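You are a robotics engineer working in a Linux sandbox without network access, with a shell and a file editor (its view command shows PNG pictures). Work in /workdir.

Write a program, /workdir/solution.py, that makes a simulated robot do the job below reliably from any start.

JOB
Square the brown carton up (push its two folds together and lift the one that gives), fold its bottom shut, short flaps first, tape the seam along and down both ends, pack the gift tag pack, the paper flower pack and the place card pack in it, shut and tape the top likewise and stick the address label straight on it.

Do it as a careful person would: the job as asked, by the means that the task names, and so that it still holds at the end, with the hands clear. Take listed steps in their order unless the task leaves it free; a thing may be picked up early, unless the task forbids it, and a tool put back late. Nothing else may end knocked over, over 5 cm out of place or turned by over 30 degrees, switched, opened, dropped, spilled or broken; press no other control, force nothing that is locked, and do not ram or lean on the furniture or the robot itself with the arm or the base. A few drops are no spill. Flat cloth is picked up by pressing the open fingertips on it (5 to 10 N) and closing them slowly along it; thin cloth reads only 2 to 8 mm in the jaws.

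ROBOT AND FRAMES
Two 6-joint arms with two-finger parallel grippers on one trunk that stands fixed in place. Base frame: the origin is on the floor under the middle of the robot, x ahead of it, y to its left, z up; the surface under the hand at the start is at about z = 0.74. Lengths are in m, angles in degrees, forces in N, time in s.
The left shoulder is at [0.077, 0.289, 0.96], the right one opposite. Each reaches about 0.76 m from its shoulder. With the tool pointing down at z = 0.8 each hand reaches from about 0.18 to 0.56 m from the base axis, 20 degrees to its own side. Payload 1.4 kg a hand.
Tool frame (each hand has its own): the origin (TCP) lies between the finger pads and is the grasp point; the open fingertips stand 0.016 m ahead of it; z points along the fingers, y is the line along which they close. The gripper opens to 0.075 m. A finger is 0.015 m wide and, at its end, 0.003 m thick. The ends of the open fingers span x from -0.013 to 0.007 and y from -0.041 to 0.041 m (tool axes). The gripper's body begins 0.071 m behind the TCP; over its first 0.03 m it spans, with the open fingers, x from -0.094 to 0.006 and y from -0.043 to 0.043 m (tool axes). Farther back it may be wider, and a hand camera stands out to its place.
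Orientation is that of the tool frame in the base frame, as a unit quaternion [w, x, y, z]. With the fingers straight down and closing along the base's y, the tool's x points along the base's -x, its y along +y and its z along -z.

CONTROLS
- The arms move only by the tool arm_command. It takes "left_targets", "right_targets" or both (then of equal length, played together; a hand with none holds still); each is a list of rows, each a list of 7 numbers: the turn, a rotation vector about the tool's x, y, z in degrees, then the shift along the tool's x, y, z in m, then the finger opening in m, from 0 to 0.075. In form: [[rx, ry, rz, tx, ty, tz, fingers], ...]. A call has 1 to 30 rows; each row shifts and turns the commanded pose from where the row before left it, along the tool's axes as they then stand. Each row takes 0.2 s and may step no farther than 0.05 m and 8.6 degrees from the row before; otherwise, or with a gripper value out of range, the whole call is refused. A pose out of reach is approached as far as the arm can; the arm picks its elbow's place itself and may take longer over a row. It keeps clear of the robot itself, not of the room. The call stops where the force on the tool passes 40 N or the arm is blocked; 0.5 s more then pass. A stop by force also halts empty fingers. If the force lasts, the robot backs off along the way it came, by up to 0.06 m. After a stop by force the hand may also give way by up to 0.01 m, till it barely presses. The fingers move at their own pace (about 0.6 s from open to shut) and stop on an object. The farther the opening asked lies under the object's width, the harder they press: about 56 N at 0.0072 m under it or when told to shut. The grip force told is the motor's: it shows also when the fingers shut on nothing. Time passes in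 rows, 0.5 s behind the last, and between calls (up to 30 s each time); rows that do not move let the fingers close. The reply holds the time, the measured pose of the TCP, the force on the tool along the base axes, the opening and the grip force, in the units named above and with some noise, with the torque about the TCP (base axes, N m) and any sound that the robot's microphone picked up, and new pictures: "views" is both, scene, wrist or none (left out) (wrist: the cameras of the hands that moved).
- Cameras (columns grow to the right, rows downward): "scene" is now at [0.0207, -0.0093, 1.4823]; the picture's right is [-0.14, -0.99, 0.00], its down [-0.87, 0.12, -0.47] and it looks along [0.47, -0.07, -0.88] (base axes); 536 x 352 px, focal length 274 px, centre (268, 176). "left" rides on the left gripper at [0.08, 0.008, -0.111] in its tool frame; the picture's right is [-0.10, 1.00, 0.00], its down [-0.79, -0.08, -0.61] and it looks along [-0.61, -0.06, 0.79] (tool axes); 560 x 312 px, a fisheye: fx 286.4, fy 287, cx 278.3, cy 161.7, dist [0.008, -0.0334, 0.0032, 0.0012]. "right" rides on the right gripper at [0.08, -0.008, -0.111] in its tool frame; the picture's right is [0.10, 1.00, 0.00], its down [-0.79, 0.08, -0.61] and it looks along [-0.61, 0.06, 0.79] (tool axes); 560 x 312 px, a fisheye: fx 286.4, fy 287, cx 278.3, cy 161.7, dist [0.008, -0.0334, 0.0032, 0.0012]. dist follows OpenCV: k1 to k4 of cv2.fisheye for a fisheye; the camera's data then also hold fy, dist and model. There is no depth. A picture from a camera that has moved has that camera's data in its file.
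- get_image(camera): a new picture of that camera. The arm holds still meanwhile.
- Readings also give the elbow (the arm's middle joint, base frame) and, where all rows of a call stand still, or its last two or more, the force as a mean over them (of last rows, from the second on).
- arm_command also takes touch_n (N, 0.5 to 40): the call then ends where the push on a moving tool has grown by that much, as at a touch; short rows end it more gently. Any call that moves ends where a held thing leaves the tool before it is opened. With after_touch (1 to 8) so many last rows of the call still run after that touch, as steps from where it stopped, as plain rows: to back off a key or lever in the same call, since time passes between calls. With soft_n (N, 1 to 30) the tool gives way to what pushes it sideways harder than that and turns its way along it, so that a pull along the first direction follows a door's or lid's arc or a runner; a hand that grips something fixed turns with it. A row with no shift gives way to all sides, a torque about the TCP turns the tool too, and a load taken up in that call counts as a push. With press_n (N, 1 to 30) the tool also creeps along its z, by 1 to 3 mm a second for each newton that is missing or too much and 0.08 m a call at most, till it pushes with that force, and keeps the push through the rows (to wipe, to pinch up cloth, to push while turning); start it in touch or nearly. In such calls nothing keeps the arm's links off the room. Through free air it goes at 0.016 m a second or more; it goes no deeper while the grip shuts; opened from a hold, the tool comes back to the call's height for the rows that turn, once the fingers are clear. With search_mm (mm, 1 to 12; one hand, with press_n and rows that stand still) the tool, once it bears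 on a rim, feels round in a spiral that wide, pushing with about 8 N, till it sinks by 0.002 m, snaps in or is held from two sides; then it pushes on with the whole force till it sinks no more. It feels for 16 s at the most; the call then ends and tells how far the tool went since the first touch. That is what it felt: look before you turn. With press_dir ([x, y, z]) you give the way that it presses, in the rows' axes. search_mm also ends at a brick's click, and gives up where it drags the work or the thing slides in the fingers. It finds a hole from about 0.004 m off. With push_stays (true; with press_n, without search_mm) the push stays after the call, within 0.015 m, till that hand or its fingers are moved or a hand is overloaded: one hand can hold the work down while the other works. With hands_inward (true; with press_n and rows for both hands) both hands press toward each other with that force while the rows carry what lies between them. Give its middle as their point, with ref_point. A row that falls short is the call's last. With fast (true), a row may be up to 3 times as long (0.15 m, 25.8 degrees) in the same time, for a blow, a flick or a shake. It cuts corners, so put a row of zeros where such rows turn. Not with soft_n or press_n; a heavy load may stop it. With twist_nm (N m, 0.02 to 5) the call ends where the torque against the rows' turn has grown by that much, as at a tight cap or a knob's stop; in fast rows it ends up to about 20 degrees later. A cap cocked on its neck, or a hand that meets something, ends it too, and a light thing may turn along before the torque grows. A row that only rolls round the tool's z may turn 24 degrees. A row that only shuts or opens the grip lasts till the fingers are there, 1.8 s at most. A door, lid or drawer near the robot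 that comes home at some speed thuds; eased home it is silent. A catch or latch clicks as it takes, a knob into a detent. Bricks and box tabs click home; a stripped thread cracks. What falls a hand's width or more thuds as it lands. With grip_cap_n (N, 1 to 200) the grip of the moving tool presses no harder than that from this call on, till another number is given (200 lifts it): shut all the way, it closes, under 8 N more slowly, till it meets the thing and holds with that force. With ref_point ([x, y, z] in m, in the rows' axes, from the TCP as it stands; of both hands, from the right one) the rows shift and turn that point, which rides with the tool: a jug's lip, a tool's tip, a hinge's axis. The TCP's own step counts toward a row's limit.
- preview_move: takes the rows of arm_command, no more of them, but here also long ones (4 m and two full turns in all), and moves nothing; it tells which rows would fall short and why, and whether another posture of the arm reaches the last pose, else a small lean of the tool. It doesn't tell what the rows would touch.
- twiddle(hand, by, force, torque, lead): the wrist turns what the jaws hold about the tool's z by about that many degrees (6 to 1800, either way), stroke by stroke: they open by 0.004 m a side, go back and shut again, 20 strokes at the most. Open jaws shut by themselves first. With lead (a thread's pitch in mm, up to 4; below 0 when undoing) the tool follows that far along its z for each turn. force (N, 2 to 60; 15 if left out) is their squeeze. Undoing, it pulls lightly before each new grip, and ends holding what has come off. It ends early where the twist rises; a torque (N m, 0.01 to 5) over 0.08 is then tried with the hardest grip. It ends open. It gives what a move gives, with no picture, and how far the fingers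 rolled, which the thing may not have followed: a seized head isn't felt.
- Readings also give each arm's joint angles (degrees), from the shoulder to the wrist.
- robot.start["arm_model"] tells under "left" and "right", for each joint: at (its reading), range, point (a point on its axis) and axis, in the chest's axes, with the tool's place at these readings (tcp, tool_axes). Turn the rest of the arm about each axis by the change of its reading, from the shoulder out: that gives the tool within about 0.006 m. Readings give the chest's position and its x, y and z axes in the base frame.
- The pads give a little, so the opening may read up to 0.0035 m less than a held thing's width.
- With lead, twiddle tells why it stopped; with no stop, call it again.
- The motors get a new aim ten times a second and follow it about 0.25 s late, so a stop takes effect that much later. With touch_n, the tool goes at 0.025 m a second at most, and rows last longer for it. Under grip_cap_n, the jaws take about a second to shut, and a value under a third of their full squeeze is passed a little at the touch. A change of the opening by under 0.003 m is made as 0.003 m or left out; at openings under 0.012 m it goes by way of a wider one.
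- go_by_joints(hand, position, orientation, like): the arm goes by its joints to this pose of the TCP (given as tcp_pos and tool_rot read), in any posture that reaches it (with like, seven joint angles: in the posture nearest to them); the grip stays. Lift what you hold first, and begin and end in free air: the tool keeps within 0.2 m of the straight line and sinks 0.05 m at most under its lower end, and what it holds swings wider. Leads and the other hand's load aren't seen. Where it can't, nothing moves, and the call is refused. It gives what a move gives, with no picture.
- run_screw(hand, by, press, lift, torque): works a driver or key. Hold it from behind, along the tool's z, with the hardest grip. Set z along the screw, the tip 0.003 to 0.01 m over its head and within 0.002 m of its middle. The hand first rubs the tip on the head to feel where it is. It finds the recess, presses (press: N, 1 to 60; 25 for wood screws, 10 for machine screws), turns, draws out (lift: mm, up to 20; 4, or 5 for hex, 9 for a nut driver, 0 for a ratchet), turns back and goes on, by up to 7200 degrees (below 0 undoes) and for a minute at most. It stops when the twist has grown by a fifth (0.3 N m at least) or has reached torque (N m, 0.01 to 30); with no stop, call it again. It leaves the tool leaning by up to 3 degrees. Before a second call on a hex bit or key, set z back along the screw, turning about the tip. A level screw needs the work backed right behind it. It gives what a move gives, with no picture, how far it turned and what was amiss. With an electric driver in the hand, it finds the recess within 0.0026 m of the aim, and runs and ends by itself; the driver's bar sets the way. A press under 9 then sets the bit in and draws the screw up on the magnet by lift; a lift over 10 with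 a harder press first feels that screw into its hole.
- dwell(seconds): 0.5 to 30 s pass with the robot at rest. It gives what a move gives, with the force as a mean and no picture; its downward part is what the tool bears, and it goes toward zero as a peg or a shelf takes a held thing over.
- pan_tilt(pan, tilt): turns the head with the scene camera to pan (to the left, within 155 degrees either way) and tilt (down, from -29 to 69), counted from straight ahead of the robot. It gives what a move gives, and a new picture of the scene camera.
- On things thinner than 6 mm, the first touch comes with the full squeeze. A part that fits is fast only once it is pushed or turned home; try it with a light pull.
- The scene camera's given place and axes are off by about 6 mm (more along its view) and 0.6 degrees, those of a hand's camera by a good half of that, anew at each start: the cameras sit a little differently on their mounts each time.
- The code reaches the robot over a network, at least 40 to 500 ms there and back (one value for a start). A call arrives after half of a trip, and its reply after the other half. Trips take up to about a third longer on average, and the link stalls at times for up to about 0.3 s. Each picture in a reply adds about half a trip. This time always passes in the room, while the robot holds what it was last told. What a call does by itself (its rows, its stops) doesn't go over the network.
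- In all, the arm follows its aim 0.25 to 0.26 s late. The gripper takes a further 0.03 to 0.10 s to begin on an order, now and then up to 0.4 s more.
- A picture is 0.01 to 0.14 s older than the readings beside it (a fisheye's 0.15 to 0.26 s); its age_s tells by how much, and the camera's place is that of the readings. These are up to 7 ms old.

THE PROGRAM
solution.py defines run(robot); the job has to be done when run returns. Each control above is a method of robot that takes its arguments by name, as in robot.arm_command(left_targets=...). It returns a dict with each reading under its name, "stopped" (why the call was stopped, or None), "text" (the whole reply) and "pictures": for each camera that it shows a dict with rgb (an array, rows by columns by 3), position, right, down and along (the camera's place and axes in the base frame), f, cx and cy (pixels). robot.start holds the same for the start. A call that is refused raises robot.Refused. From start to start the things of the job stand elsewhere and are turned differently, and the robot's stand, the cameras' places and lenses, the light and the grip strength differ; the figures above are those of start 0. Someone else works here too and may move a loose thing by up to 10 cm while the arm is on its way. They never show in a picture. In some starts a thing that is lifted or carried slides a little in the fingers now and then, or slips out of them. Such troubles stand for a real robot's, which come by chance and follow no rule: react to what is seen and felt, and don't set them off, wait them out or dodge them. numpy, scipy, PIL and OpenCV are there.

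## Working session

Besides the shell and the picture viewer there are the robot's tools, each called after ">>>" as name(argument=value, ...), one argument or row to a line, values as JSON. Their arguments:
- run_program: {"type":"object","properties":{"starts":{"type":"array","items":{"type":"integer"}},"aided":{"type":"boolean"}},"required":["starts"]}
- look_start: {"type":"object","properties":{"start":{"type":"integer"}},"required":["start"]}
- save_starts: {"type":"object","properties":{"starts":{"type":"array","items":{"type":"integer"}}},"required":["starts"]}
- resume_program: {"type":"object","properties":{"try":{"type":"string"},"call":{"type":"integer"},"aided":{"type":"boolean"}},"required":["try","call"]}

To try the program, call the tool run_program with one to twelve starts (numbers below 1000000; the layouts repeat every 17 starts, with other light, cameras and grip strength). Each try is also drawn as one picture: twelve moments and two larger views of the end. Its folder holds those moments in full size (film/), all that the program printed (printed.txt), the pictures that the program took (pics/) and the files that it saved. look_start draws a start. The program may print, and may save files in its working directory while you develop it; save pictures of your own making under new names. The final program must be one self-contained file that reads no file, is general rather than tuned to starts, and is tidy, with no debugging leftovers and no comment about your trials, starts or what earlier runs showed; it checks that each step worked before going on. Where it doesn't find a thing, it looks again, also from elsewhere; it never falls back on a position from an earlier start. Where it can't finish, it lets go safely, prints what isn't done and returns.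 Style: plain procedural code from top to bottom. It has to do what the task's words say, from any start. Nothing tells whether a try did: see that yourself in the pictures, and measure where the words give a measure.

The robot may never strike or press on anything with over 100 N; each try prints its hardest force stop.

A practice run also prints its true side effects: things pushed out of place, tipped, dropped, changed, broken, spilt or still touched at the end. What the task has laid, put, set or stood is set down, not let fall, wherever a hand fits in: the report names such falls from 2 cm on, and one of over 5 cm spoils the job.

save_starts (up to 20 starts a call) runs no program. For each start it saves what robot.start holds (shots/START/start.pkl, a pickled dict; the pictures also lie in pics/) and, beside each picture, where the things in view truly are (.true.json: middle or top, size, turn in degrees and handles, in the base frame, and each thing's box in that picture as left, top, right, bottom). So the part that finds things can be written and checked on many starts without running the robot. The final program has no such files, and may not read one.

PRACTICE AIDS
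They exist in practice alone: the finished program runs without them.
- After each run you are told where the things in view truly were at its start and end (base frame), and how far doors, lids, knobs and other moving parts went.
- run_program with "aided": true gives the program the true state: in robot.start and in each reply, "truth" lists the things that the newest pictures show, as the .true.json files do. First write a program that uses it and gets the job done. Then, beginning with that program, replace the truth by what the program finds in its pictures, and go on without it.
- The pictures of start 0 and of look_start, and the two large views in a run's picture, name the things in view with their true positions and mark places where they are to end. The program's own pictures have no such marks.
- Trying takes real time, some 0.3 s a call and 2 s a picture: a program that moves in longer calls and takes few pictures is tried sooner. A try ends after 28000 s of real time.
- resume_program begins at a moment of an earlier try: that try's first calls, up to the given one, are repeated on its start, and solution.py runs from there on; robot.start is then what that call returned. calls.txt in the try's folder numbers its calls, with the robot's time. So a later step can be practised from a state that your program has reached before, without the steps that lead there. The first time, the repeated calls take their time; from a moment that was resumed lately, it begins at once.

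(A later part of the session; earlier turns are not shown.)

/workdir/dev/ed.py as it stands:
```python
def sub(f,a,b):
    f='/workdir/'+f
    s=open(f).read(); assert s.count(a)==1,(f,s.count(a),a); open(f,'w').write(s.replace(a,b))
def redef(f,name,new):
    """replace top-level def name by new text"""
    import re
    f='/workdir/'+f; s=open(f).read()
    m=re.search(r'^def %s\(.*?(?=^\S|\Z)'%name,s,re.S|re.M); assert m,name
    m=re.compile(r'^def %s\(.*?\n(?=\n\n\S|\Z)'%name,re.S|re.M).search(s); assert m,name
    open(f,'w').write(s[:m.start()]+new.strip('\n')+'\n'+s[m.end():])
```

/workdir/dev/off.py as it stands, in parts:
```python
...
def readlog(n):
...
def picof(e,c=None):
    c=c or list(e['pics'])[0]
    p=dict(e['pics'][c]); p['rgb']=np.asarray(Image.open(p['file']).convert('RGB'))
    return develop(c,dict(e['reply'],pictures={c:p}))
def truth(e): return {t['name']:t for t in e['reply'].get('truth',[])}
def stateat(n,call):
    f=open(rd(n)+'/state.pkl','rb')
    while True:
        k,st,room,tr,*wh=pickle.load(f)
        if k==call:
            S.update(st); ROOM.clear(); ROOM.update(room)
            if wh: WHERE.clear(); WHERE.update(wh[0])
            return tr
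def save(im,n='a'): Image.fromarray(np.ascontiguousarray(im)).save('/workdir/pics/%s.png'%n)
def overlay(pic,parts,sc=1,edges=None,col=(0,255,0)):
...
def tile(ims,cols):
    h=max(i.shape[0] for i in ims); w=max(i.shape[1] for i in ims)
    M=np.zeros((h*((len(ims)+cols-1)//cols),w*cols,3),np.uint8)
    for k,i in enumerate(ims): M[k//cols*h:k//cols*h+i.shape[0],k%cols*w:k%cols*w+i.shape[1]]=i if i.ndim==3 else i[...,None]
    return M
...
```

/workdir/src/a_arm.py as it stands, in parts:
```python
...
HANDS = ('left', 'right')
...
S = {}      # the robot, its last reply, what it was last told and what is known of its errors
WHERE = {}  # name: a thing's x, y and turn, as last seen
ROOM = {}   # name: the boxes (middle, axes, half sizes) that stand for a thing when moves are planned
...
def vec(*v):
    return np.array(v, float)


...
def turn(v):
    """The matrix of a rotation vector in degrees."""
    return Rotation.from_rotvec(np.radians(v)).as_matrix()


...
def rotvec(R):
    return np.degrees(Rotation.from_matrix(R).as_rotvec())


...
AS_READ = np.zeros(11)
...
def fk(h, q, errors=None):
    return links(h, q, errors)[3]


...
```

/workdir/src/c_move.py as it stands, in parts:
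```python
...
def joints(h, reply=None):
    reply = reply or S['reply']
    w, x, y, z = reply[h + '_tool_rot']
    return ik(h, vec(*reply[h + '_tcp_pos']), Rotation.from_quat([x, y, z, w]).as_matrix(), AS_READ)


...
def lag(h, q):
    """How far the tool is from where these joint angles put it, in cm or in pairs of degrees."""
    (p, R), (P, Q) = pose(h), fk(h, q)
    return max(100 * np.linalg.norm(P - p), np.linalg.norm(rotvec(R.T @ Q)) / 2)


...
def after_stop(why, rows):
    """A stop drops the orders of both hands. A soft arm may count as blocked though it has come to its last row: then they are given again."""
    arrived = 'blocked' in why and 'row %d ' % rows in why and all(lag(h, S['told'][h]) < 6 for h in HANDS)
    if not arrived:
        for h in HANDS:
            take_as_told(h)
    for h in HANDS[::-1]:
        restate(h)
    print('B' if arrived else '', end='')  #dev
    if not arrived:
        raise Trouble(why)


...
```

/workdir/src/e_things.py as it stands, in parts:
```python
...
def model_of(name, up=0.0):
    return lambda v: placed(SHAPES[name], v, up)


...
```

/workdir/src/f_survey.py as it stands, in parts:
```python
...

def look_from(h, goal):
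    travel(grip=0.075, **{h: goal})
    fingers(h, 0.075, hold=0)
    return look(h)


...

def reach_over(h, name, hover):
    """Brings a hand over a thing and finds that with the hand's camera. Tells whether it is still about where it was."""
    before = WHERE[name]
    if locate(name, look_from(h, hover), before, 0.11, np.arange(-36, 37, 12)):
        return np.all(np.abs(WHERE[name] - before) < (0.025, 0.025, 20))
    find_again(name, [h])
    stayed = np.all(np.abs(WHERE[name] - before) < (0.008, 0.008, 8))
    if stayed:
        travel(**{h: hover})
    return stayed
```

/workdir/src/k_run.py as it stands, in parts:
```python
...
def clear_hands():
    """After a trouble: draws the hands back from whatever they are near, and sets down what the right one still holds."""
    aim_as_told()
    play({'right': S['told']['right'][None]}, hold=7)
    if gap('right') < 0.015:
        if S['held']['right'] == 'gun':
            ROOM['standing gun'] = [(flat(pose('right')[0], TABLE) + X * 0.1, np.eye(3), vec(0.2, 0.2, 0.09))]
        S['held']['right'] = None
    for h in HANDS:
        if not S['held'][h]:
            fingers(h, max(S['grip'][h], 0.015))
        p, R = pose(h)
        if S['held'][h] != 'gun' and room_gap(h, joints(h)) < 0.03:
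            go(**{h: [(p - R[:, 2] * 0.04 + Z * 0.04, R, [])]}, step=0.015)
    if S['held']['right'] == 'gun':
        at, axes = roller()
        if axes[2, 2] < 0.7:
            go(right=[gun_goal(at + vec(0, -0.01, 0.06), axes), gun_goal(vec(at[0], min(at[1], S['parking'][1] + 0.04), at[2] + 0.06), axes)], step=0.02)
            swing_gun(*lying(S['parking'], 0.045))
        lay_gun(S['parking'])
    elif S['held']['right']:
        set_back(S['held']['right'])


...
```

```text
truly, at the end (base frame, m): brown carton middle [0.505, -0.163, 0.787], turned -89.0 degrees; brown carton inside top [0.428, -0.165, 0.748], turned -89.0 degrees; address label middle [0.396, -0.173, 0.835], turned -179.0 degrees; brown carton right wall middle [0.431, -0.28, 0.787], turned to 87.4 degrees (shut 90.0, open 0.0); brown carton right top flap middle [0.428, -0.242, 0.829], turned to 90.1 degrees (shut 90.0, open 0.0); blue tape gun middle [0.498, -0.571, 0.769], turned 2.0 degrees
truly, parts that move: brown carton back bottom flap turns from 90 (shut) to 0 (open) degrees: 0 at the start, -30.6 to 90.3 on the way, 90 at the end; brown carton front bottom flap turns from 90 (shut) to 0 (open) degrees: 0 at the start, -23.2 to 90.3 on the way, 90.2 at the end; brown carton left bottom flap turns from 90 (shut) to 0 (open) degrees: 0 at the start, 0 to 152.1 on the way, 89.7 at the end; brown carton back wall turns from 90 (shut) to 0 (open) degrees: 178 at the start, 45 to 178 on the way, 92.6 at the end; brown carton left wall turns from 90 (shut) to 0 (open) degrees: 2 at the start, 2 to 135 on the way, 87.4 at the end; brown carton back top flap turns from 90 (shut) to 0 (open) degrees: 0 at the start, -30.2 to 90.3 on the way, 90.2 at the end; brown carton front top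 flap turns from 90 (shut) to 0 (open) degrees: 0 at the start, -26.1 to 90.3 on the way, 90.3 at the end; brown carton left top flap turns from 90 (shut) to 0 (open) degrees: 0 at the start, -47.1 to 153.1 on the way, 91.4 at the end
#42 find #42 find #54 layi #74 easi #88 squa  [3 3] -0 sh2 [ 44 -21   2]
#101 stan  [ 5 -1] -0 sh-1 [ 43 -18   0]
depth 0.052 height 0.001 #129 fold 
#159 tapi #186 turn #216 tapi #235 tipp  [2 5] -0 sh-3 [ 42 -23   0]
#248 stan  [4 1] -0 sh-3 [ 42 -23   0]
#264 spre set 1 seen [43. -1.] -91 (0.81, np.float64(0.55)) [40, -1, 19] -91.0 0 #277 pack 
set -0 seen [-23.   3.] -90 (0.9, np.float64(0.68)) [-26, 1, 24] 90.0 0 #300 pack 
#304 place  err [1 1] -0.5 [0.77 0.71] [  0.502   0.01  -72.509]
set 0 seen [-20.   0.] 0 (0.66, np.float64(0.87)) [-22, -2, 56] 0.0 0 #328 pack 
#332 look depth 0.052 height 0.000 #352 fold 
#382 tapi #400 turn tape [-100   40   47] #433 tapi label 0.00 label 0.99 #462 stic #462  [-35.  -6.   2.] -179.0 0 [0.835, 0.835] carton -89.0 []
#474 putt #478 taki The job is done.

start 62: the program ran to its end; ended at 528 s after 291 calls; force stops 0; side effects: none; picture: runs/090_start62/film.png
truly, at the start (base frame, m): gift tag pack middle [0.36, 0.012, 0.752], turned 104.0 degrees; brown carton inside top [0.479, -0.172, 0.818], turned -92.0 degrees; paper flower pack middle [0.409, 0.168, 0.757], turned 100.0 degrees; place card pack middle [0.488, 0.033, 0.755], turned 106.0 degrees; address label middle [0.619, 0.055, 0.815], turned -93.0 degrees; brown carton front bottom flap middle [0.435, -0.171, 0.742], turned to 0.0 degrees (shut 90.0, open 0.0); brown carton left bottom flap middle [0.44, -0.136, 0.748], turned to 0.0 degrees (shut 90.0, open 0.0); brown carton back bottom flap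 middle [0.431, -0.321, 0.751], turned to 0.0 degrees (shut 90.0, open 0.0); brown carton left wall middle [0.52, -0.138, 0.748], turned to 2.0 degrees (shut 90.0, open 0.0); brown carton back wall middle [0.515, -0.323, 0.751], turned to 178.0 degrees (shut 90.0, open 0.0); label feeder middle [0.652, 0.054, 0.777], turned -93.0 degrees; brown carton left top flap middle [0.6, -0.141, 0.748], turned to 0.0 degrees (shut 90.0, open 0.0); brown carton front top flap middle [0.603, -0.176, 0.742], turned to 0.0 degrees (shut 90.0, open 0.0); brown carton back top flap middle [0.599, -0.326, 0.751], turned to 0.0 degrees (shut 90.0, open 0.0)
truly, at the end (base frame, m): brown carton middle [0.512, -0.178, 0.861], turned 94.0 degrees; gift tag pack middle [0.36, 0.012, 0.752], turned 104.0 degrees; brown carton inside top [0.436, -0.183, 0.901], turned 94.0 degrees; paper flower pack middle [0.409, 0.168, 0.757], turned 100.0 degrees; place card pack middle [0.488, 0.033, 0.755], turned 106.0 degrees; address label middle [0.619, 0.055, 0.815], turned -93.0 degrees; brown carton left wall middle [0.444, -0.294, 0.861], turned to 89.5 degrees (shut 90.0, open 0.0); brown carton left bottom flap middle [0.442, -0.256, 0.903], turned to 90.6 degrees (shut 90.0, open 0.0); brown carton back wall middle [0.359, -0.188, 0.861], turned to 90.5 degrees (shut 90.0, open 0.0); brown carton left top flap middle [0.444, -0.294, 0.782], turned to -0.0 degrees (shut 90.0, open 0.0); brown carton back bottom flap middle [0.397, -0.185, 0.907], turned to 90.3 degrees (shut 90.0, open 0.0)
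truly, parts that move: brown carton front bottom flap turns from 90 (shut) to 0 (open) degrees: 0 at the start, -23.3 to 90.4 on the way, 90.3 at the end; brown carton left bottom flap turns from 90 (shut) to 0 (open) degrees: 0 at the start, 0 to 152.2 on the way, 90.6 at the end; brown carton back bottom flap turns from 90 (shut) to 0 (open) degrees: 0 at the start, -32.3 to 90.4 on the way, 90.3 at the end; brown carton left wall turns from 90 (shut) to 0 (open) degrees: 2 at the start, 2 to 135 on the way, 89.5 at the end; brown carton back wall turns from 90 (shut) to 0 (open) degrees: 178 at the start, 45 to 178 on the way, 90.5 at the end; brown carton left top flap turns from 90 (shut) to 0 (open) degrees: 0 at the start, 0 to 0 on the way, -0 at the end; brown carton front top flap turns from 90 (shut) to 0 (open) degrees: 0 at the start, -1.3 to 2.5 on the way, 1.9 at the end; brown carton back top flap turns from 90 (shut) to 0 (open) degrees: 0 at the start, -5.1 to 2.7 on the way, -0.2 at the end
#41 find #41 find #53 layi #73 easi #87 squa  [ 2 -3] 0 sh2 [ 45 -21  -2]
#100 stan  [ 3 -1] -1 sh1 [ 44 -17  -1]
depth 0.053 height 0.002 #128 fold 
#158 tapi #176 turn Trouble in taping the other half of the bottom: stopped in row 20 (right hand): the held thing left the tool; the commanded pose is now the measured one
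   at #188 t367 [('tape_right_half', 1558), ('lay_strip', 1504), ('swing_gun', 1358), ('after_stop', 305)]
Trouble in taping the other half of the bottom: the tape gun cannot be gripped
   at #231 t436 [('tape_right_half', 1553), ('move_gun', 1460), ('take_gun', 1399)]
Trouble in taping the other half of the bottom: the tape gun cannot be gripped
   at #267 t491 [('tape_right_half', 1553), ('move_gun', 1460), ('take_gun', 1399)]
#278 gun err [ 141 -145] -110.8 [0.74 0.47] [ 0.743 -0.547 17.231]
#281 gun err [ 144 -119] -98.7 [0.73 0.42] [ 0.746 -0.52  29.255]
#284 gun err [142 -87] -85.4 [0.78 0.5 ] [ 0.743 -0.488 42.601]
#287 gun err [ 141 -119] -98.2 [0.64 0.39] [ 0.743 -0.521 29.833]
Trouble in taping the other half of the bottom: the tape gun cannot be gripped
   at #287 t519 [('tape_right_half', 1553), ('move_gun', 1460), ('take_gun', 1399)]
#291 taki Not done: taping the other half of the bottom; tipping the carton over; standing it on its bottom; spreading the top flaps; packing the gift tag pack; packing the paper flower pack; packing the place card pack; looking the packed carton over; folding the top shut; taping one half of the top; turning the carton round for the top; taping the other half of the top; sticking the label on; putting the tape gun back.

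start 67: the program ran to its end; ended at 880 s after 460 calls; force stops 0; side effects: none; picture: runs/090_start67/film.png
truly, at the start (base frame, m): brown carton middle [0.419, -0.159, 0.742], turned -101.0 degrees; gift tag pack middle [0.339, 0.075, 0.752], turned -80.0 degrees; brown carton inside top [0.38, -0.151, 0.818], turned -101.0 degrees; paper flower pack middle [0.324, 0.237, 0.757], turned -119.0 degrees; place card pack middle [0.435, 0.138, 0.755], turned -91.0 degrees; address label middle [0.515, 0.15, 0.815], turned -78.0 degrees; brown carton front bottom flap middle [0.337, -0.143, 0.742], turned to 0.0 degrees (shut 90.0, open 0.0); brown carton left bottom flap middle [0.347, -0.109, 0.748], turned to 0.0 degrees (shut 90.0, open 0.0); brown carton back bottom flap middle [0.309, -0.29, 0.751], turned to 0.0 degrees (shut 90.0, open 0.0); brown carton left wall middle [0.426, -0.124, 0.748], turned to 2.0 degrees (shut 90.0, open 0.0); brown carton back wall middle [0.391, -0.306, 0.751], turned to 178.0 degrees (shut 90.0, open 0.0); brown carton front top flap middle [0.501, -0.174, 0.742], turned to 0.0 degrees (shut 90.0, open 0.0); brown carton left top flap middle [0.504, -0.139, 0.748], turned to 0.0 degrees (shut 90.0, open 0.0); brown carton back top flap middle [0.473, -0.322, 0.751], turned to 0.0 degrees (shut 90.0, open 0.0); label feeder middle [0.548, 0.157, 0.777], turned -78.0 degrees; blue tape gun middle [0.53, -0.46, 0.769], turned 7.0 degrees
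truly, at the end (base frame, m): brown carton middle [0.505, -0.162, 0.787], turned -87.0 degrees; brown carton inside top [0.428, -0.166, 0.748], turned -87.0 degrees; address label middle [0.401, -0.169, 0.835], turned -177.0 degrees; brown carton right wall middle [0.434, -0.28, 0.787], turned to 88.5 degrees (shut 90.0, open 0.0); brown carton right top flap middle [0.431, -0.241, 0.829], turned to 90.0 degrees (shut 90.0, open 0.0)
truly, parts that move: brown carton front bottom flap turns from 90 (shut) to 0 (open) degrees: 0 at the start, -24.1 to 90.4 on the way, 90.2 at the end; brown carton left bottom flap turns from 90 (shut) to 0 (open) degrees: 0 at the start, 0 to 152.1 on the way, 89.8 at the end; brown carton back bottom flap turns from 90 (shut) to 0 (open) degrees: 0 at the start, -30.5 to 90.4 on the way, 90 at the end; brown carton left wall turns from 90 (shut) to 0 (open) degrees: 2 at the start, 2 to 135 on the way, 88.5 at the end; brown carton back wall turns from 90 (shut) to 0 (open) degrees: 178 at the start, 45 to 178 on the way, 91.5 at the end; brown carton front top flap turns from 90 (shut) to 0 (open) degrees: 0 at the start, -22 to 90.3 on the way, 90.3 at the end; brown carton left top flap turns from 90 (shut) to 0 (open) degrees: 0 at the start, -45.8 to 151.1 on the way, 90 at the end; brown carton back top flap turns from 90 (shut) to 0 (open) degrees: 0 at the start, -33.8 to 90.3 on the way, 90.3 at the end
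#41 find #41 find #53 layi #73 easi #87 squa  [ 4 -5] -0 sh2 [ 42 -20  -6]
#100 stan  [ 0 -5] -0 sh-1 [ 42 -16   0]
depth 0.052 height 0.004 #128 fold 
#158 tapi #176 turn #206 tapi #225 tipp  [ 3 -1] 1 sh-2 [ 43 -21  -1]
#238 stan  [ 4 -4] 0 sh-2 [ 42 -21   0]
#254 spre set -2 seen [45.  1.] -91 (0.91, np.float64(0.51)) [40, 3, 19] 89.0 0 #267 pack 
set -2 seen [-27.  -2.] -91 (0.92, np.float64(0.71)) [-29, 2, 24] 88.0 0 #290 pack 
set -1 seen [-20.  -0.] 0 (0.67, np.float64(0.91)) [-21, 4, 56] 179.0 0 #313 pack 
#317 look depth 0.050 height 0.004 #337 fold 
#367 tapi #385 turn #415 tapi label 0.00 label 0.98 #444 stic #444  [-29.   6.   2.] -177.0 0 [0.834, 0.835] carton -87.0 []
#456 putt #460 taki The job is done.

start 57: the program ran to its end; ended at 1087 s after 455 calls; force stops 0; side effects: none; picture: runs/090_start57/film.png
truly, at the start (base frame, m): brown carton middle [0.433, -0.206, 0.742], turned -85.0 degrees; gift tag pack middle [0.306, -0.029, 0.752], turned -80.0 degrees; brown carton inside top [0.394, -0.209, 0.818], turned -85.0 degrees; paper flower pack middle [0.355, 0.135, 0.757], turned 76.0 degrees; place card pack middle [0.464, 0.098, 0.755], turned 61.0 degrees; address label middle [0.577, 0.051, 0.815], turned -83.0 degrees; brown carton left bottom flap middle [0.35, -0.178, 0.748], turned to 0.0 degrees (shut 90.0, open 0.0); brown carton front bottom flap middle [0.35, -0.214, 0.742], turned to 0.0 degrees (shut 90.0, open 0.0); brown carton left wall middle [0.43, -0.171, 0.748], turned to 2.0 degrees (shut 90.0, open 0.0); brown carton back bottom flap middle [0.364, -0.363, 0.751], turned to 0.0 degrees (shut 90.0, open 0.0); brown carton back wall middle [0.447, -0.355, 0.751], turned to 178.0 degrees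 (shut 90.0, open 0.0); brown carton left top flap middle [0.51, -0.163, 0.748], turned to 0.0 degrees (shut 90.0, open 0.0); brown carton front top flap middle [0.517, -0.198, 0.742], turned to 0.0 degrees (shut 90.0, open 0.0); brown carton back top flap middle [0.531, -0.347, 0.751], turned to 0.0 degrees (shut 90.0, open 0.0); label feeder middle [0.61, 0.054, 0.777], turned -83.0 degrees; blue tape gun middle [0.504, -0.569, 0.769], turned 4.0 degrees
truly, at the end (base frame, m): brown carton middle [0.498, -0.131, 0.787], turned -99.0 degrees; address label middle [0.387, -0.117, 0.835], turned 171.0 degrees; blue tape gun middle [0.505, -0.568, 0.769], turned 5.0 degrees
truly, parts that move: brown carton left bottom flap turns from 90 (shut) to 0 (open) degrees: 0 at the start, 0 to 151.8 on the way, 89.7 at the end; brown carton front bottom flap turns from 90 (shut) to 0 (open) degrees: 0 at the start, -22.9 to 90.4 on the way, 90.2 at the end; brown carton left wall turns from 90 (shut) to 0 (open) degrees: 2 at the start, 2 to 135 on the way, 88.4 at the end; brown carton back bottom flap turns from 90 (shut) to 0 (open) degrees: 0 at the start, -30.4 to 90.4 on the way, 89.9 at the end; brown carton back wall turns from 90 (shut) to 0 (open) degrees: 178 at the start, 45 to 178 on the way, 91.6 at the end; brown carton left top flap turns from 90 (shut) to 0 (open) degrees: 0 at the start, -45.2 to 149.2 on the way, 90 at the end; brown carton front top flap turns from 90 (shut) to 0 (open) degrees: 0 at the start, -20 to 90.3 on the way, 90.3 at the end; brown carton back top flap turns from 90 (shut) to 0 (open) degrees: 0 at the start, -30.1 to 90.3 on the way, 90.1 at the end
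#41 find #41 find #53 layi #65 easi #79 squa  [0 0] -0 sh2 [ 44 -23   2]
#92 stan  [2 0] -0 sh1 [ 44 -19   0]
depth 0.053 height 0.002 #120 fold 
#150 tapi #168 turn #198 tapi #217 tipp  [0 6] 0 sh-2 [ 40 -25  -2]
#230 stan  [1 1] -0 sh-2 [ 42 -25   0]
#246 spre set 1 seen [46.  3.] -90 (0.86, np.float64(0.64)) [44, 1, 19] 90.0 0 #259 pack 
set 1 seen [-27.   3.] -90 (0.9, np.float64(0.86)) [-28, 1, 24] -90.0 0 #282 pack 
set 2 seen [-24.   2.] 0 (0.6, np.float64(0.75)) [-25, -1, 56] 0.0 0 #305 pack 
#309 look depth 0.052 height 0.002 #329 fold 
tape [-100   43   49] #362 tapi #380 turn #410 tapi label 0.00 label 0.95 #439 stic #439  [-36.  -5.   2.] 171.0 0 [0.835, 0.835] carton -99.0 []
#451 putt #455 taki The job is done.

start 54: the program ran to its end; ended at 941 s after 469 calls; force stops 0; side effects: none; picture: runs/090_start54/film.png
truly, at the start (base frame, m): brown carton middle [0.323, -0.203, 0.742], turned -59.0 degrees; gift tag pack middle [0.259, 0.058, 0.752], turned -83.0 degrees; brown carton inside top [0.289, -0.223, 0.818], turned -59.0 degrees; paper flower pack middle [0.283, 0.206, 0.757], turned 104.0 degrees; place card pack middle [0.387, 0.127, 0.755], turned -81.0 degrees; address label middle [0.498, 0.131, 0.815], turned -94.0 degrees; brown carton left wall middle [0.305, -0.173, 0.748], turned to 2.0 degrees (shut 90.0, open 0.0); brown carton left bottom flap middle [0.236, -0.213, 0.748], turned to 0.0 degrees (shut 90.0, open 0.0); brown carton front bottom flap middle [0.251, -0.246, 0.742], turned to 0.0 degrees (shut 90.0, open 0.0); brown carton back wall middle [0.399, -0.332, 0.751], turned to 178.0 degrees (shut 90.0, open 0.0); brown carton left top flap middle [0.374, -0.132, 0.748], turned to 0.0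 degrees (shut 90.0, open 0.0); brown carton front top flap middle [0.395, -0.16, 0.742], turned to 0.0 degrees (shut 90.0, open 0.0); brown carton back bottom flap middle [0.327, -0.375, 0.751], turned to 0.0 degrees (shut 90.0, open 0.0); brown carton back top flap middle [0.471, -0.289, 0.751], turned to 0.0 degrees (shut 90.0, open 0.0); blue tape gun middle [0.49, -0.538, 0.769], turned 11.0 degrees
truly, at the end (base frame, m): brown carton middle [0.5, -0.161, 0.787], turned -88.0 degrees; brown carton inside top [0.423, -0.163, 0.748], turned -88.0 degrees; address label middle [0.389, -0.164, 0.835], turned -178.0 degrees; blue tape gun middle [0.491, -0.536, 0.769], turned 10.0 degrees; brown carton right wall middle [0.428, -0.278, 0.787], turned to 87.4 degrees (shut 90.0, open 0.0); brown carton right top flap middle [0.425, -0.24, 0.829], turned to 90.0 degrees (shut 90.0, open 0.0)
truly, parts that move: brown carton left wall turns from 90 (shut) to 0 (open) degrees: 2 at the start, 2 to 135 on the way, 87.4 at the end; brown carton left bottom flap turns from 90 (shut) to 0 (open) degrees: 0 at the start, 0 to 152.9 on the way, 89.7 at the end; brown carton front bottom flap turns from 90 (shut) to 0 (open) degrees: 0 at the start, -23.2 to 90.3 on the way, 90.2 at the end; brown carton back wall turns from 90 (shut) to 0 (open) degrees: 178 at the start, 45 to 178 on the way, 92.6 at the end; brown carton left top flap turns from 90 (shut) to 0 (open) degrees: 0 at the start, -47.3 to 152.1 on the way, 90.7 at the end; brown carton front top flap turns from 90 (shut) to 0 (open) degrees: 0 at the start, -22.7 to 90.3 on the way, 90.3 at the end; brown carton back bottom flap turns from 90 (shut) to 0 (open) degrees: 0 at the start, -31.7 to 90.3 on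 the way, 90 at the end; brown carton back top flap turns from 90 (shut) to 0 (open) degrees: 0 at the start, -30.2 to 90.3 on the way, 90.3 at the end
#41 find #41 find #53 layi #73 easi #87 squa  [1 1] -0 sh2 [ 40 -22   2]
#100 stan  [3 0] 0 sh-2 [ 43 -17  -1]
depth 0.052 height 0.001 #128 fold 
#158 tapi #185 turn tape [17 40 44] #215 tapi #225 tipp  [2 6] 1 sh-3 [ 37 -20  -1]
#247 stan  [3 1] 0 sh-3 [ 41 -21   0]
#263 spre set -0 seen [45. -0.] -90 (0.91, np.float64(0.6)) [40, -1, 19] 89.0 0 #276 pack 
set -1 seen [-24.   4.] -91 (0.88, np.float64(0.73)) [-27, 4, 24] -91.0 0 #299 pack 
set 0 seen [-19.   1.] 1 (0.64, np.float64(0.9)) [-22, 0, 56] -180.0 0 #322 pack 
#326 look depth 0.051 height 0.001 #346 fold 
#376 tapi #394 turn #424 tapi label 0.00 label 0.94 #453 stic #453  [-36.   3.   2.] -178.0 0 [0.834, 0.835] carton -88.0 []
#465 putt #469 taki The job is done.

start 46: the program ran to its end; ended at 482 s after 227 calls; force stops 0; side effects: none; picture: runs/090_start46/film.png
truly, at the start (base frame, m): brown carton middle [0.435, -0.229, 0.742], turned -81.0 degrees; gift tag pack middle [0.375, -0.003, 0.752], turned -114.0 degrees; brown carton inside top [0.396, -0.235, 0.818], turned -81.0 degrees; paper flower pack middle [0.361, 0.122, 0.757], turned -82.0 degrees; place card pack middle [0.498, 0.031, 0.755], turned 55.0 degrees; address label middle [0.627, 0.054, 0.815], turned -67.0 degrees; brown carton left bottom flap middle [0.351, -0.207, 0.748], turned to 0.0 degrees (shut 90.0, open 0.0); brown carton front bottom flap middle [0.352, -0.242, 0.742], turned to 0.0 degrees (shut 90.0, open 0.0); brown carton left wall middle [0.43, -0.194, 0.748], turned to 2.0 degrees (shut 90.0, open 0.0); brown carton back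 bottom flap middle [0.376, -0.39, 0.751], turned to 0.0 degrees (shut 90.0, open 0.0); brown carton left top flap middle [0.509, -0.182, 0.748], turned to 0.0 degrees (shut 90.0, open 0.0); brown carton back wall middle [0.459, -0.377, 0.751], turned to 178.0 degrees (shut 90.0, open 0.0); brown carton front top flap middle [0.518, -0.216, 0.742], turned to 0.0 degrees (shut 90.0, open 0.0); brown carton back top flap middle [0.542, -0.364, 0.751], turned to 0.0 degrees (shut 90.0, open 0.0); blue tape gun middle [0.494, -0.563, 0.769], turned 7.0 degrees
truly, at the end (base frame, m): brown carton middle [0.364, -0.203, 0.861], turned -88.0 degrees; gift tag pack middle [0.375, -0.003, 0.752], turned -114.0 degrees; paper flower pack middle [0.361, 0.122, 0.757], turned -82.0 degrees; place card pack middle [0.498, 0.031, 0.755], turned 55.0 degrees; address label middle [0.627, 0.054, 0.815], turned -67.0 degrees; blue tape gun middle [0.415, -0.64, 0.769], turned 29.0 degrees; brown carton right wall middle [0.444, -0.314, 0.861], turned to 88.8 degrees (shut 90.0, open 0.0); brown carton right bottom flap middle [0.443, -0.276, 0.903], turned to 90.9 degrees (shut 90.0, open 0.0); brown carton front bottom flap middle [0.394, -0.202, 0.93], turned to 53.3 degrees (shut 90.0, open 0.0); brown carton right top flap middle [0.444, -0.314, 0.782], turned to -0.0 degrees (shut 90.0, open 0.0)
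truly, parts that move: brown carton left bottom flap turns from 90 (shut) to 0 (open) degrees: 0 at the start, 0 to 151.1 on the way, 90.3 at the end; brown carton front bottom flap turns from 90 (shut) to 0 (open) degrees: 0 at the start, -26.4 to 90.3 on the way, 53.3 at the end; brown carton left wall turns from 90 (shut) to 0 (open) degrees: 2 at the start, 2 to 135 on the way, 88.8 at the end; brown carton back bottom flap turns from 90 (shut) to 0 (open) degrees: 0 at the start, -27.3 to 90.3 on the way, 53.3 at the end; brown carton left top flap turns from 90 (shut) to 0 (open) degrees: 0 at the start, 0 to 0 on the way, -0 at the end; brown carton back wall turns from 90 (shut) to 0 (open) degrees: 178 at the start, 45 to 178 on the way, 91.2 at the end; brown carton front top flap turns from 90 (shut) to 0 (open) degrees: 0 at the start, -1.7 to 2.9 on the way, 0.7 at the end; brown carton back top flap turns from 90 (shut) to 0 (open) degrees: 0 at the start, 0 to 4.3 on the way, 1.5 at the end
#41 find #41 find #53 layi #65 easi #79 squa thud  [2 7] -1 sh2 [ 45 -25   7]
#92 stan  [-1  6] -1 sh2 [ 44 -20  -1]
depth 0.053 height 0.001 #121 fold 
Trouble in taping one half of the bottom: stopped in row 7 (right hand): the arm was blocked; the commanded pose is now the measured one
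   at #134 t287 [('tape_right_half', 1558), ('lay_strip', 1505), ('steer', 1497), ('roll', 1492)]
BTrouble in taping one half of the bottom: stopped in row 7 (right hand): the arm was blocked; the commanded pose is now the measured one
   at #163 t347 [('tape_right_half', 1558), ('lay_strip', 1505), ('steer', 1497), ('roll', 1492)]
BTrouble in taping one half of the bottom: stopped in row 20 (right hand): the arm was blocked; the commanded pose is now the measured one
   at #191 t404 [('tape_right_half', 1558), ('lay_strip', 1504), ('swing_gun', 1358), ('after_stop', 305)]
Trouble in taping one half of the bottom: stopped in row 20 (right hand): the arm was blocked; the commanded pose is now the measured one
   at #217 t458 [('tape_right_half', 1558), ('lay_strip', 1504), ('swing_gun', 1358), ('after_stop', 305)]
#227 taki Not done: taping one half of the bottom; turning the carton round for the bottom; taping the other half of the bottom; tipping the carton over; standing it on its bottom; spreading the top flaps; packing the gift tag pack; packing the paper flower pack; packing the place card pack; looking the packed carton over; folding the top shut; taping one half of the top; turning the carton round for the top; taping the other half of the top; sticking the label on; putting the tape gun back.

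start 66: the program ran to its end; ended at 847 s after 414 calls; force stops 0; side effects: none; picture: runs/090_start66/film.png
truly, at the start (base frame, m): brown carton middle [0.317, -0.05, 0.742], turned -90.0 degrees; gift tag pack middle [0.215, 0.121, 0.752], turned 43.0 degrees; brown carton inside top [0.277, -0.05, 0.818], turned -90.0 degrees; paper flower pack middle [0.201, 0.261, 0.757], turned -1.0 degrees; place card pack middle [0.339, 0.147, 0.755], turned 9.0 degrees; address label middle [0.444, 0.2, 0.815], turned -90.0 degrees; brown carton left bottom flap middle [0.237, -0.015, 0.748], turned to 0.0 degrees (shut 90.0, open 0.0); brown carton front bottom flap middle [0.233, -0.05, 0.742], turned to 0.0 degrees (shut 90.0, open 0.0); brown carton left wall middle [0.317, -0.015, 0.748], turned to 2.0 degrees (shut 90.0, open 0.0); label feeder middle [0.477, 0.2, 0.777], turned -90.0 degrees; brown carton left top flap middle [0.397, -0.015, 0.748], turned to 0.0 degrees (shut 90.0, open 0.0); brown carton front top flap middle [0.401, -0.05, 0.742], turned to 0.0 degrees (shut 90.0, open 0.0); brown carton back bottom flap middle [0.233, -0.2, 0.751], turned to 0.0 degrees (shut 90.0, open 0.0); brown carton back wall middle [0.317, -0.2, 0.751], turned to 178.0 degrees (shut 90.0, open 0.0); brown carton back top flap middle [0.401, -0.2, 0.751], turned to 0.0 degrees (shut 90.0, open 0.0); blue tape gun middle [0.357, -0.415, 0.769], turned 0.0 degrees
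truly, at the end (base frame, m): brown carton middle [0.343, -0.215, 0.787], turned 91.0 degrees; address label middle [0.444, 0.2, 0.815], turned -90.0 degrees; blue tape gun middle [0.432, -0.7, 0.767], turned 180.0 degrees; brown carton left wall middle [0.422, -0.323, 0.787], turned to 88.0 degrees (shut 90.0, open 0.0); brown carton left top flap middle [0.42, -0.285, 0.829], turned to 90.6 degrees (shut 90.0, open 0.0); brown carton front top flap middle [0.381, -0.214, 0.833], turned to 90.3 degrees (shut 90.0, open 0.0)
truly, parts that move: brown carton left bottom flap turns from 90 (shut) to 0 (open) degrees: 0 at the start, 0 to 152.8 on the way, 89.7 at the end; brown carton front bottom flap turns from 90 (shut) to 0 (open) degrees: 0 at the start, -24.9 to 90.4 on the way, 90.2 at the end; brown carton left wall turns from 90 (shut) to 0 (open) degrees: 2 at the start, 2 to 135 on the way, 88 at the end; brown carton left top flap turns from 90 (shut) to 0 (open) degrees: 0 at the start, -53.3 to 151.8 on the way, 90.6 at the end; brown carton front top flap turns from 90 (shut) to 0 (open) degrees: 0 at the start, -25.8 to 90.4 on the way, 90.3 at the end; brown carton back bottom flap turns from 90 (shut) to 0 (open) degrees: 0 at the start, -33.6 to 90.3 on the way, 90.1 at the end; brown carton back wall turns from 90 (shut) to 0 (open) degrees: 178 at the start, 45 to 178 on the way, 92 at the end; brown carton back top flap turns from 90 (shut) to 0 (open) degrees: 0 at the start, -35.3 to 90.4 on the way, 90.3 at the end
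#42 find #42 find #54 layi #74 easi #88 squa  [ 4 -5] -0 sh2 [ 41 -19   1]
#101 stan  [ 5 -3] 0 sh-1 [ 43 -16  -1]
depth 0.052 height 0.007 #129 fold 
#159 tapi #186 turn #216 tapi #226 tipp  [3 0] -0 sh-2 [ 43 -21  -1]
#239 stan  [ 6 -6] 0 sh-2 [ 42 -21   1]
has_moved False ('carton', 0.21, 0.24)
#255 spre set 1 seen [43. -9.] -89 (0.87, np.float64(0.74)) [39, -5, 18] -89.0 3 #278 pack 
set -1 seen [-26.  -4.] -88 (0.84, np.float64(0.91)) [-31, -2, 23] -88.0 3 #301 pack 
#305 place  err [3 4] 0.3 [0.61 0.52] [ 0.381  0.137 17.276]
set -2 seen [-23.  -2.] 2 (0.65, np.float64(0.92)) [-25, 0, 55] 1.0 3 #329 pack 
#333 look depth 0.052 height 0.007 #353 fold 
Trouble in taping one half of the top: stopped in row 7 (right hand): the held thing left the tool; the commanded pose is now the measured one
   at #376 t771 [('tape_right_half', 1558), ('lay_strip', 1521), ('roll', 1492), ('after_stop', 305)]
#384 insist (8, 0.6) [ 4 -5] 0 sh-2 [ 42 -22   1]
#393 gun err [ -7 -52] 3.6 [0.28 0.2 ] [  0.284  -0.702 183.572]
Trouble in taping one half of the top: the tape gun is out of reach
   at #393 t806 [('tape_right_half', 1553), ('move_gun', 1460), ('take_gun', 1384)]
Trouble in taping one half of the top: the tape gun is out of reach
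   at #402 t821 [('tape_right_half', 1553), ('move_gun', 1460), ('take_gun', 1384)]
Trouble in taping one half of the top: the tape gun is out of reach
   at #410 t836 [('tape_right_half', 1553), ('move_gun', 1460), ('take_gun', 1384)]
#414 taki thud Not done: taping one half of the top; turning the carton round for the top; taping the other half of the top; sticking the label on; putting the tape gun back.
```

```bash
cd /workdir; sed -i "s|^def rd(n): .*|def rd(n): return '/workdir/runs/'+n if os.path.isdir('/workdir/runs/'+n) else glob.glob('/workdir/runs/%s*'%n)[0]|" dev/off.py; cat > /tmp/b3.py <<'E'
exec(open('/workdir/dev/off.py').read())
import sys
for r in sys.argv[1:]:
    L=readlog(r)
    for i,e in enumerate(L):
        if e['reply']['stopped'] and e['name']=='arm_command':
            stateat(r,e['n']-1); told=dict(S['told']); o=[]
            for h in HANDS:
                p,R=fk(h,told[h],AS_READ)
                for row in e['kw'].get(h+'_targets',[]):
                    p=p+R@vec(*row[3:6]); R=R@turn(row[:3])
                for f in (L[i-1],e,L[i+1],L[i+2]):
                    P,Q=fk(h,joints(h,f['reply']),AS_READ); o.append('%s %s %.0f'%(h[0],((P-p)*1000).round().astype(int),np.linalg.norm(rotvec(R.T@Q))))
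            print(r,e['n'],len(e['kw']['right_targets']),e['reply']['stopped'][11:18],' | '.join(o[:4]+o[5:]),L[i+1]['reply']['stopped'],L[i+2]['reply']['stopped'],'%.1f'%(L[i+2]['reply']['t']-e['reply']['t']))
E
python3 /tmp/b3.py 090_start12 090_start46
```

```text
090_start12 132 20 row 20  l [ 12 -22  28] 9 | l [ 17 -32  40] 13 | l [ 17 -32  40] 13 | l [ 21 -38  48] 15 | r [  2   0 -31] 9 | r [  1   0 -46] 12 | r [  1   0 -46] 12 None None 2.1
090_start12 158 20 row 20  l [ 12 -22  27] 8 | l [ 17 -32  39] 12 | l [ 17 -32  39] 12 | l [ 20 -38  47] 14 | r [ -1  -1 -33] 9 | r [ -1   0 -48] 12 | r [ -1   0 -48] 12 None None 2.1
090_start12 184 20 row 20  l [ 11 -23  27] 8 | l [ 16 -33  39] 13 | l [ 16 -33  39] 13 | l [ 19 -38  47] 14 | r [ -1  -1 -32] 8 | r [ -2  -1 -45] 12 | r [ -2  -1 -46] 12 None None 2.2
090_start12 211 7 row 7 ( l [ 12 -22  27] 8 | l [ 17 -33  39] 13 | l [ 18 -31  38] 12 | l [ 17 -34  40] 13 | r [  2   0 -42] 9 | r [  2   1 -51] 11 | r [  2   1 -51] 10 None None 2.2
090_start12 214 8 row 8 ( l [ 0 -1  1] 0 | l [ 1 -1  0] 1 | l [ 2 -1  0] 1 | l [ 2 -1  1] 1 | r [-1  1 -9] 2 | r [ 0  1 -8] 2 | r [ 0  1 -8] 2 None None 2.3
090_start46 132 7 row 7 ( l [ 13 -23  28] 9 | l [ 19 -33  41] 13 | l [ 19 -33  40] 13 | l [ 22 -37  45] 14 | r [  2  -5 -44] 9 | r [  1  -5 -58] 12 | r [  1  -5 -58] 12 None None 1.8
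090_start46 135 8 row 8 ( l [ 4 -4  5] 2 | l [ 8 -6  8] 3 | l [ 8 -6  8] 3 | l [ 7 -5  7] 3 | r [ -2   0 -19] 4 | r [ -1   2 -13] 3 | r [ -1   2 -13] 3 None None 1.9
090_start46 161 7 row 7 ( l [ 13 -22  28] 9 | l [ 19 -32  41] 13 | l [ 18 -31  40] 12 | l [ 20 -32  41] 13 | r [  5   0 -45] 9 | r [  5   0 -55] 12 | r [  5   0 -55] 12 None None 1.9
090_start46 164 8 row 8 ( l [1 0 0] 0 | l [1 0 1] 0 | l [ 1 -1  1] 1 | l [ 0 -1  2] 1 | r [ -1   0 -10] 2 | r [-1  0 -8] 2 | r [-1  1 -9] 2 None None 1.8
090_start46 189 20 row 20  l [ 13 -21  28] 9 | l [ 18 -31  41] 13 | l [ 18 -31  41] 13 | l [ 21 -36  49] 15 | r [ -2   1 -33] 9 | r [ -3   1 -46] 12 | r [ -3   1 -46] 12 None None 1.9
090_start46 215 20 row 20  l [ 12 -23  28] 9 | l [ 18 -34  41] 13 | l [ 18 -33  41] 13 | l [ 21 -39  49] 15 | r [  0  -1 -33] 9 | r [ -1   0 -47] 12 | r [ -1   0 -47] 12 None None 1.9
```

```bash
cd /workdir; python3 - <<'E'
exec(open('dev/ed.py').read())
sub('src/c_move.py',"all(lag(h, S['told'][h]) < 6 for h in HANDS)","all(lag(h, S['told'][h]) < 6 for h in HANDS if h in why)")
E
cat > /tmp/s2.py <<'E'
exec(open('/workdir/dev/off.py').read())
import sys
r=sys.argv[1]; a,b=int(sys.argv[2]),int(sys.argv[3]); cams=sys.argv[4].split(',') if len(sys.argv)>4 else ('scene','left','right')
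L=readlog(r); ims=[]
for e in L:
    if a<=e['n']<=b:
        t=truth(e).get('blue tape gun')
        tg=[t.split(':')[0] for t in e['tags'] if t.split(':')[0] not in ('call','play','go','both','look','look_from')][:3]
        if e['pics'] and list(e['pics'])[0] in cams:
            stateat(r,e['n']); pic=picof(e)
            name='gun' if 'gun' in ROOM else 'standing gun' if 'standing gun' in ROOM and 'standing gun' in WHERE else None
            im=overlay(pic,model_of(name)(WHERE[name]) if name else [],1)
            cv2.putText(im,str(e['n']),(5,20),0,0.7,(255,0,0),2); ims.append(im)
            print(e['n'],pic['camera'],tg,name,name and WHERE[name].round(3),S['seen'],t and (t['centre'],t['yaw'],t['tilt']))
        elif e['name']=='arm_command' and 'fingers' in tg[0] and 'reach_over' not in tg: print(e['n'],tg,e['reply']['right_finger_gap'])
save(tile(ims[:12],3))
E
python3 /tmp/s2.py 090_start62 186 232
```

```text
190 ['fingers', 'clear_hands', 'insist'] 0.0
192 ['fingers', 'clear_hands', 'insist'] 0.015
195 scene ['watch', 'watch', 'insist'] None None ('thing', 0.84, np.float64(0.59)) None
196 left ['watch', 'watch', 'insist'] None None ('thing', 0.84, np.float64(0.59)) None
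197 right ['watch', 'watch', 'insist'] None None ('carton', 4, 0.69) None
199 scene ['turn_head', 'find_fallen_gun', 'move_gun'] gun [  0.679  -0.627 -33.394] ('thing', 0.46, np.float64(0.24)) None
200 scene ['turn_head', 'find_fallen_gun', 'move_gun'] gun [  0.679  -0.627 -33.394] ('thing', 0.46, np.float64(0.24)) None
202 ['fingers', 'look_along', 'find_fallen_gun'] 0.075
203 right ['look_along', 'find_fallen_gun', 'move_gun'] gun [  0.656  -0.642 -44.377] ('thing', 0.66, np.float64(0.08)) ([0.649, -0.543, 0.769], 128.0, 0)
206 right ['reach_over', 'reach_over', 'take_gun'] gun [  0.656  -0.639 -44.221] ('thing', 0.67, np.float64(0.31)) ([0.649, -0.543, 0.769], 128.0, 0)
208 ['fingers', 'take_gun', 'move_gun'] 0.0
209 ['fingers', 'take_gun', 'move_gun'] 0.0604
213 right ['reach_over', 'reach_over', 'take_gun'] gun [  0.655  -0.64  -44.252] ('thing', 0.68, np.float64(0.32)) ([0.649, -0.543, 0.769], 128.0, 0)
215 ['fingers', 'take_gun', 'move_gun'] 0.0
216 ['fingers', 'take_gun', 'move_gun'] 0.0598
220 right ['reach_over', 'reach_over', 'take_gun'] gun [  0.656  -0.642 -44.751] ('thing', 0.68, np.float64(0.32)) ([0.649, -0.543, 0.769], 128.0, 0)
222 ['fingers', 'take_gun', 'move_gun'] 0.0
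223 ['fingers', 'take_gun', 'move_gun'] 0.0596
227 right ['reach_over', 'reach_over', 'take_gun'] gun [  0.657  -0.642 -44.628] ('thing', 0.67, np.float64(0.33)) ([0.649, -0.543, 0.769], 128.0, 0)
229 ['fingers', 'take_gun', 'move_gun'] 0.0
230 ['fingers', 'take_gun', 'move_gun'] 0.0602
```

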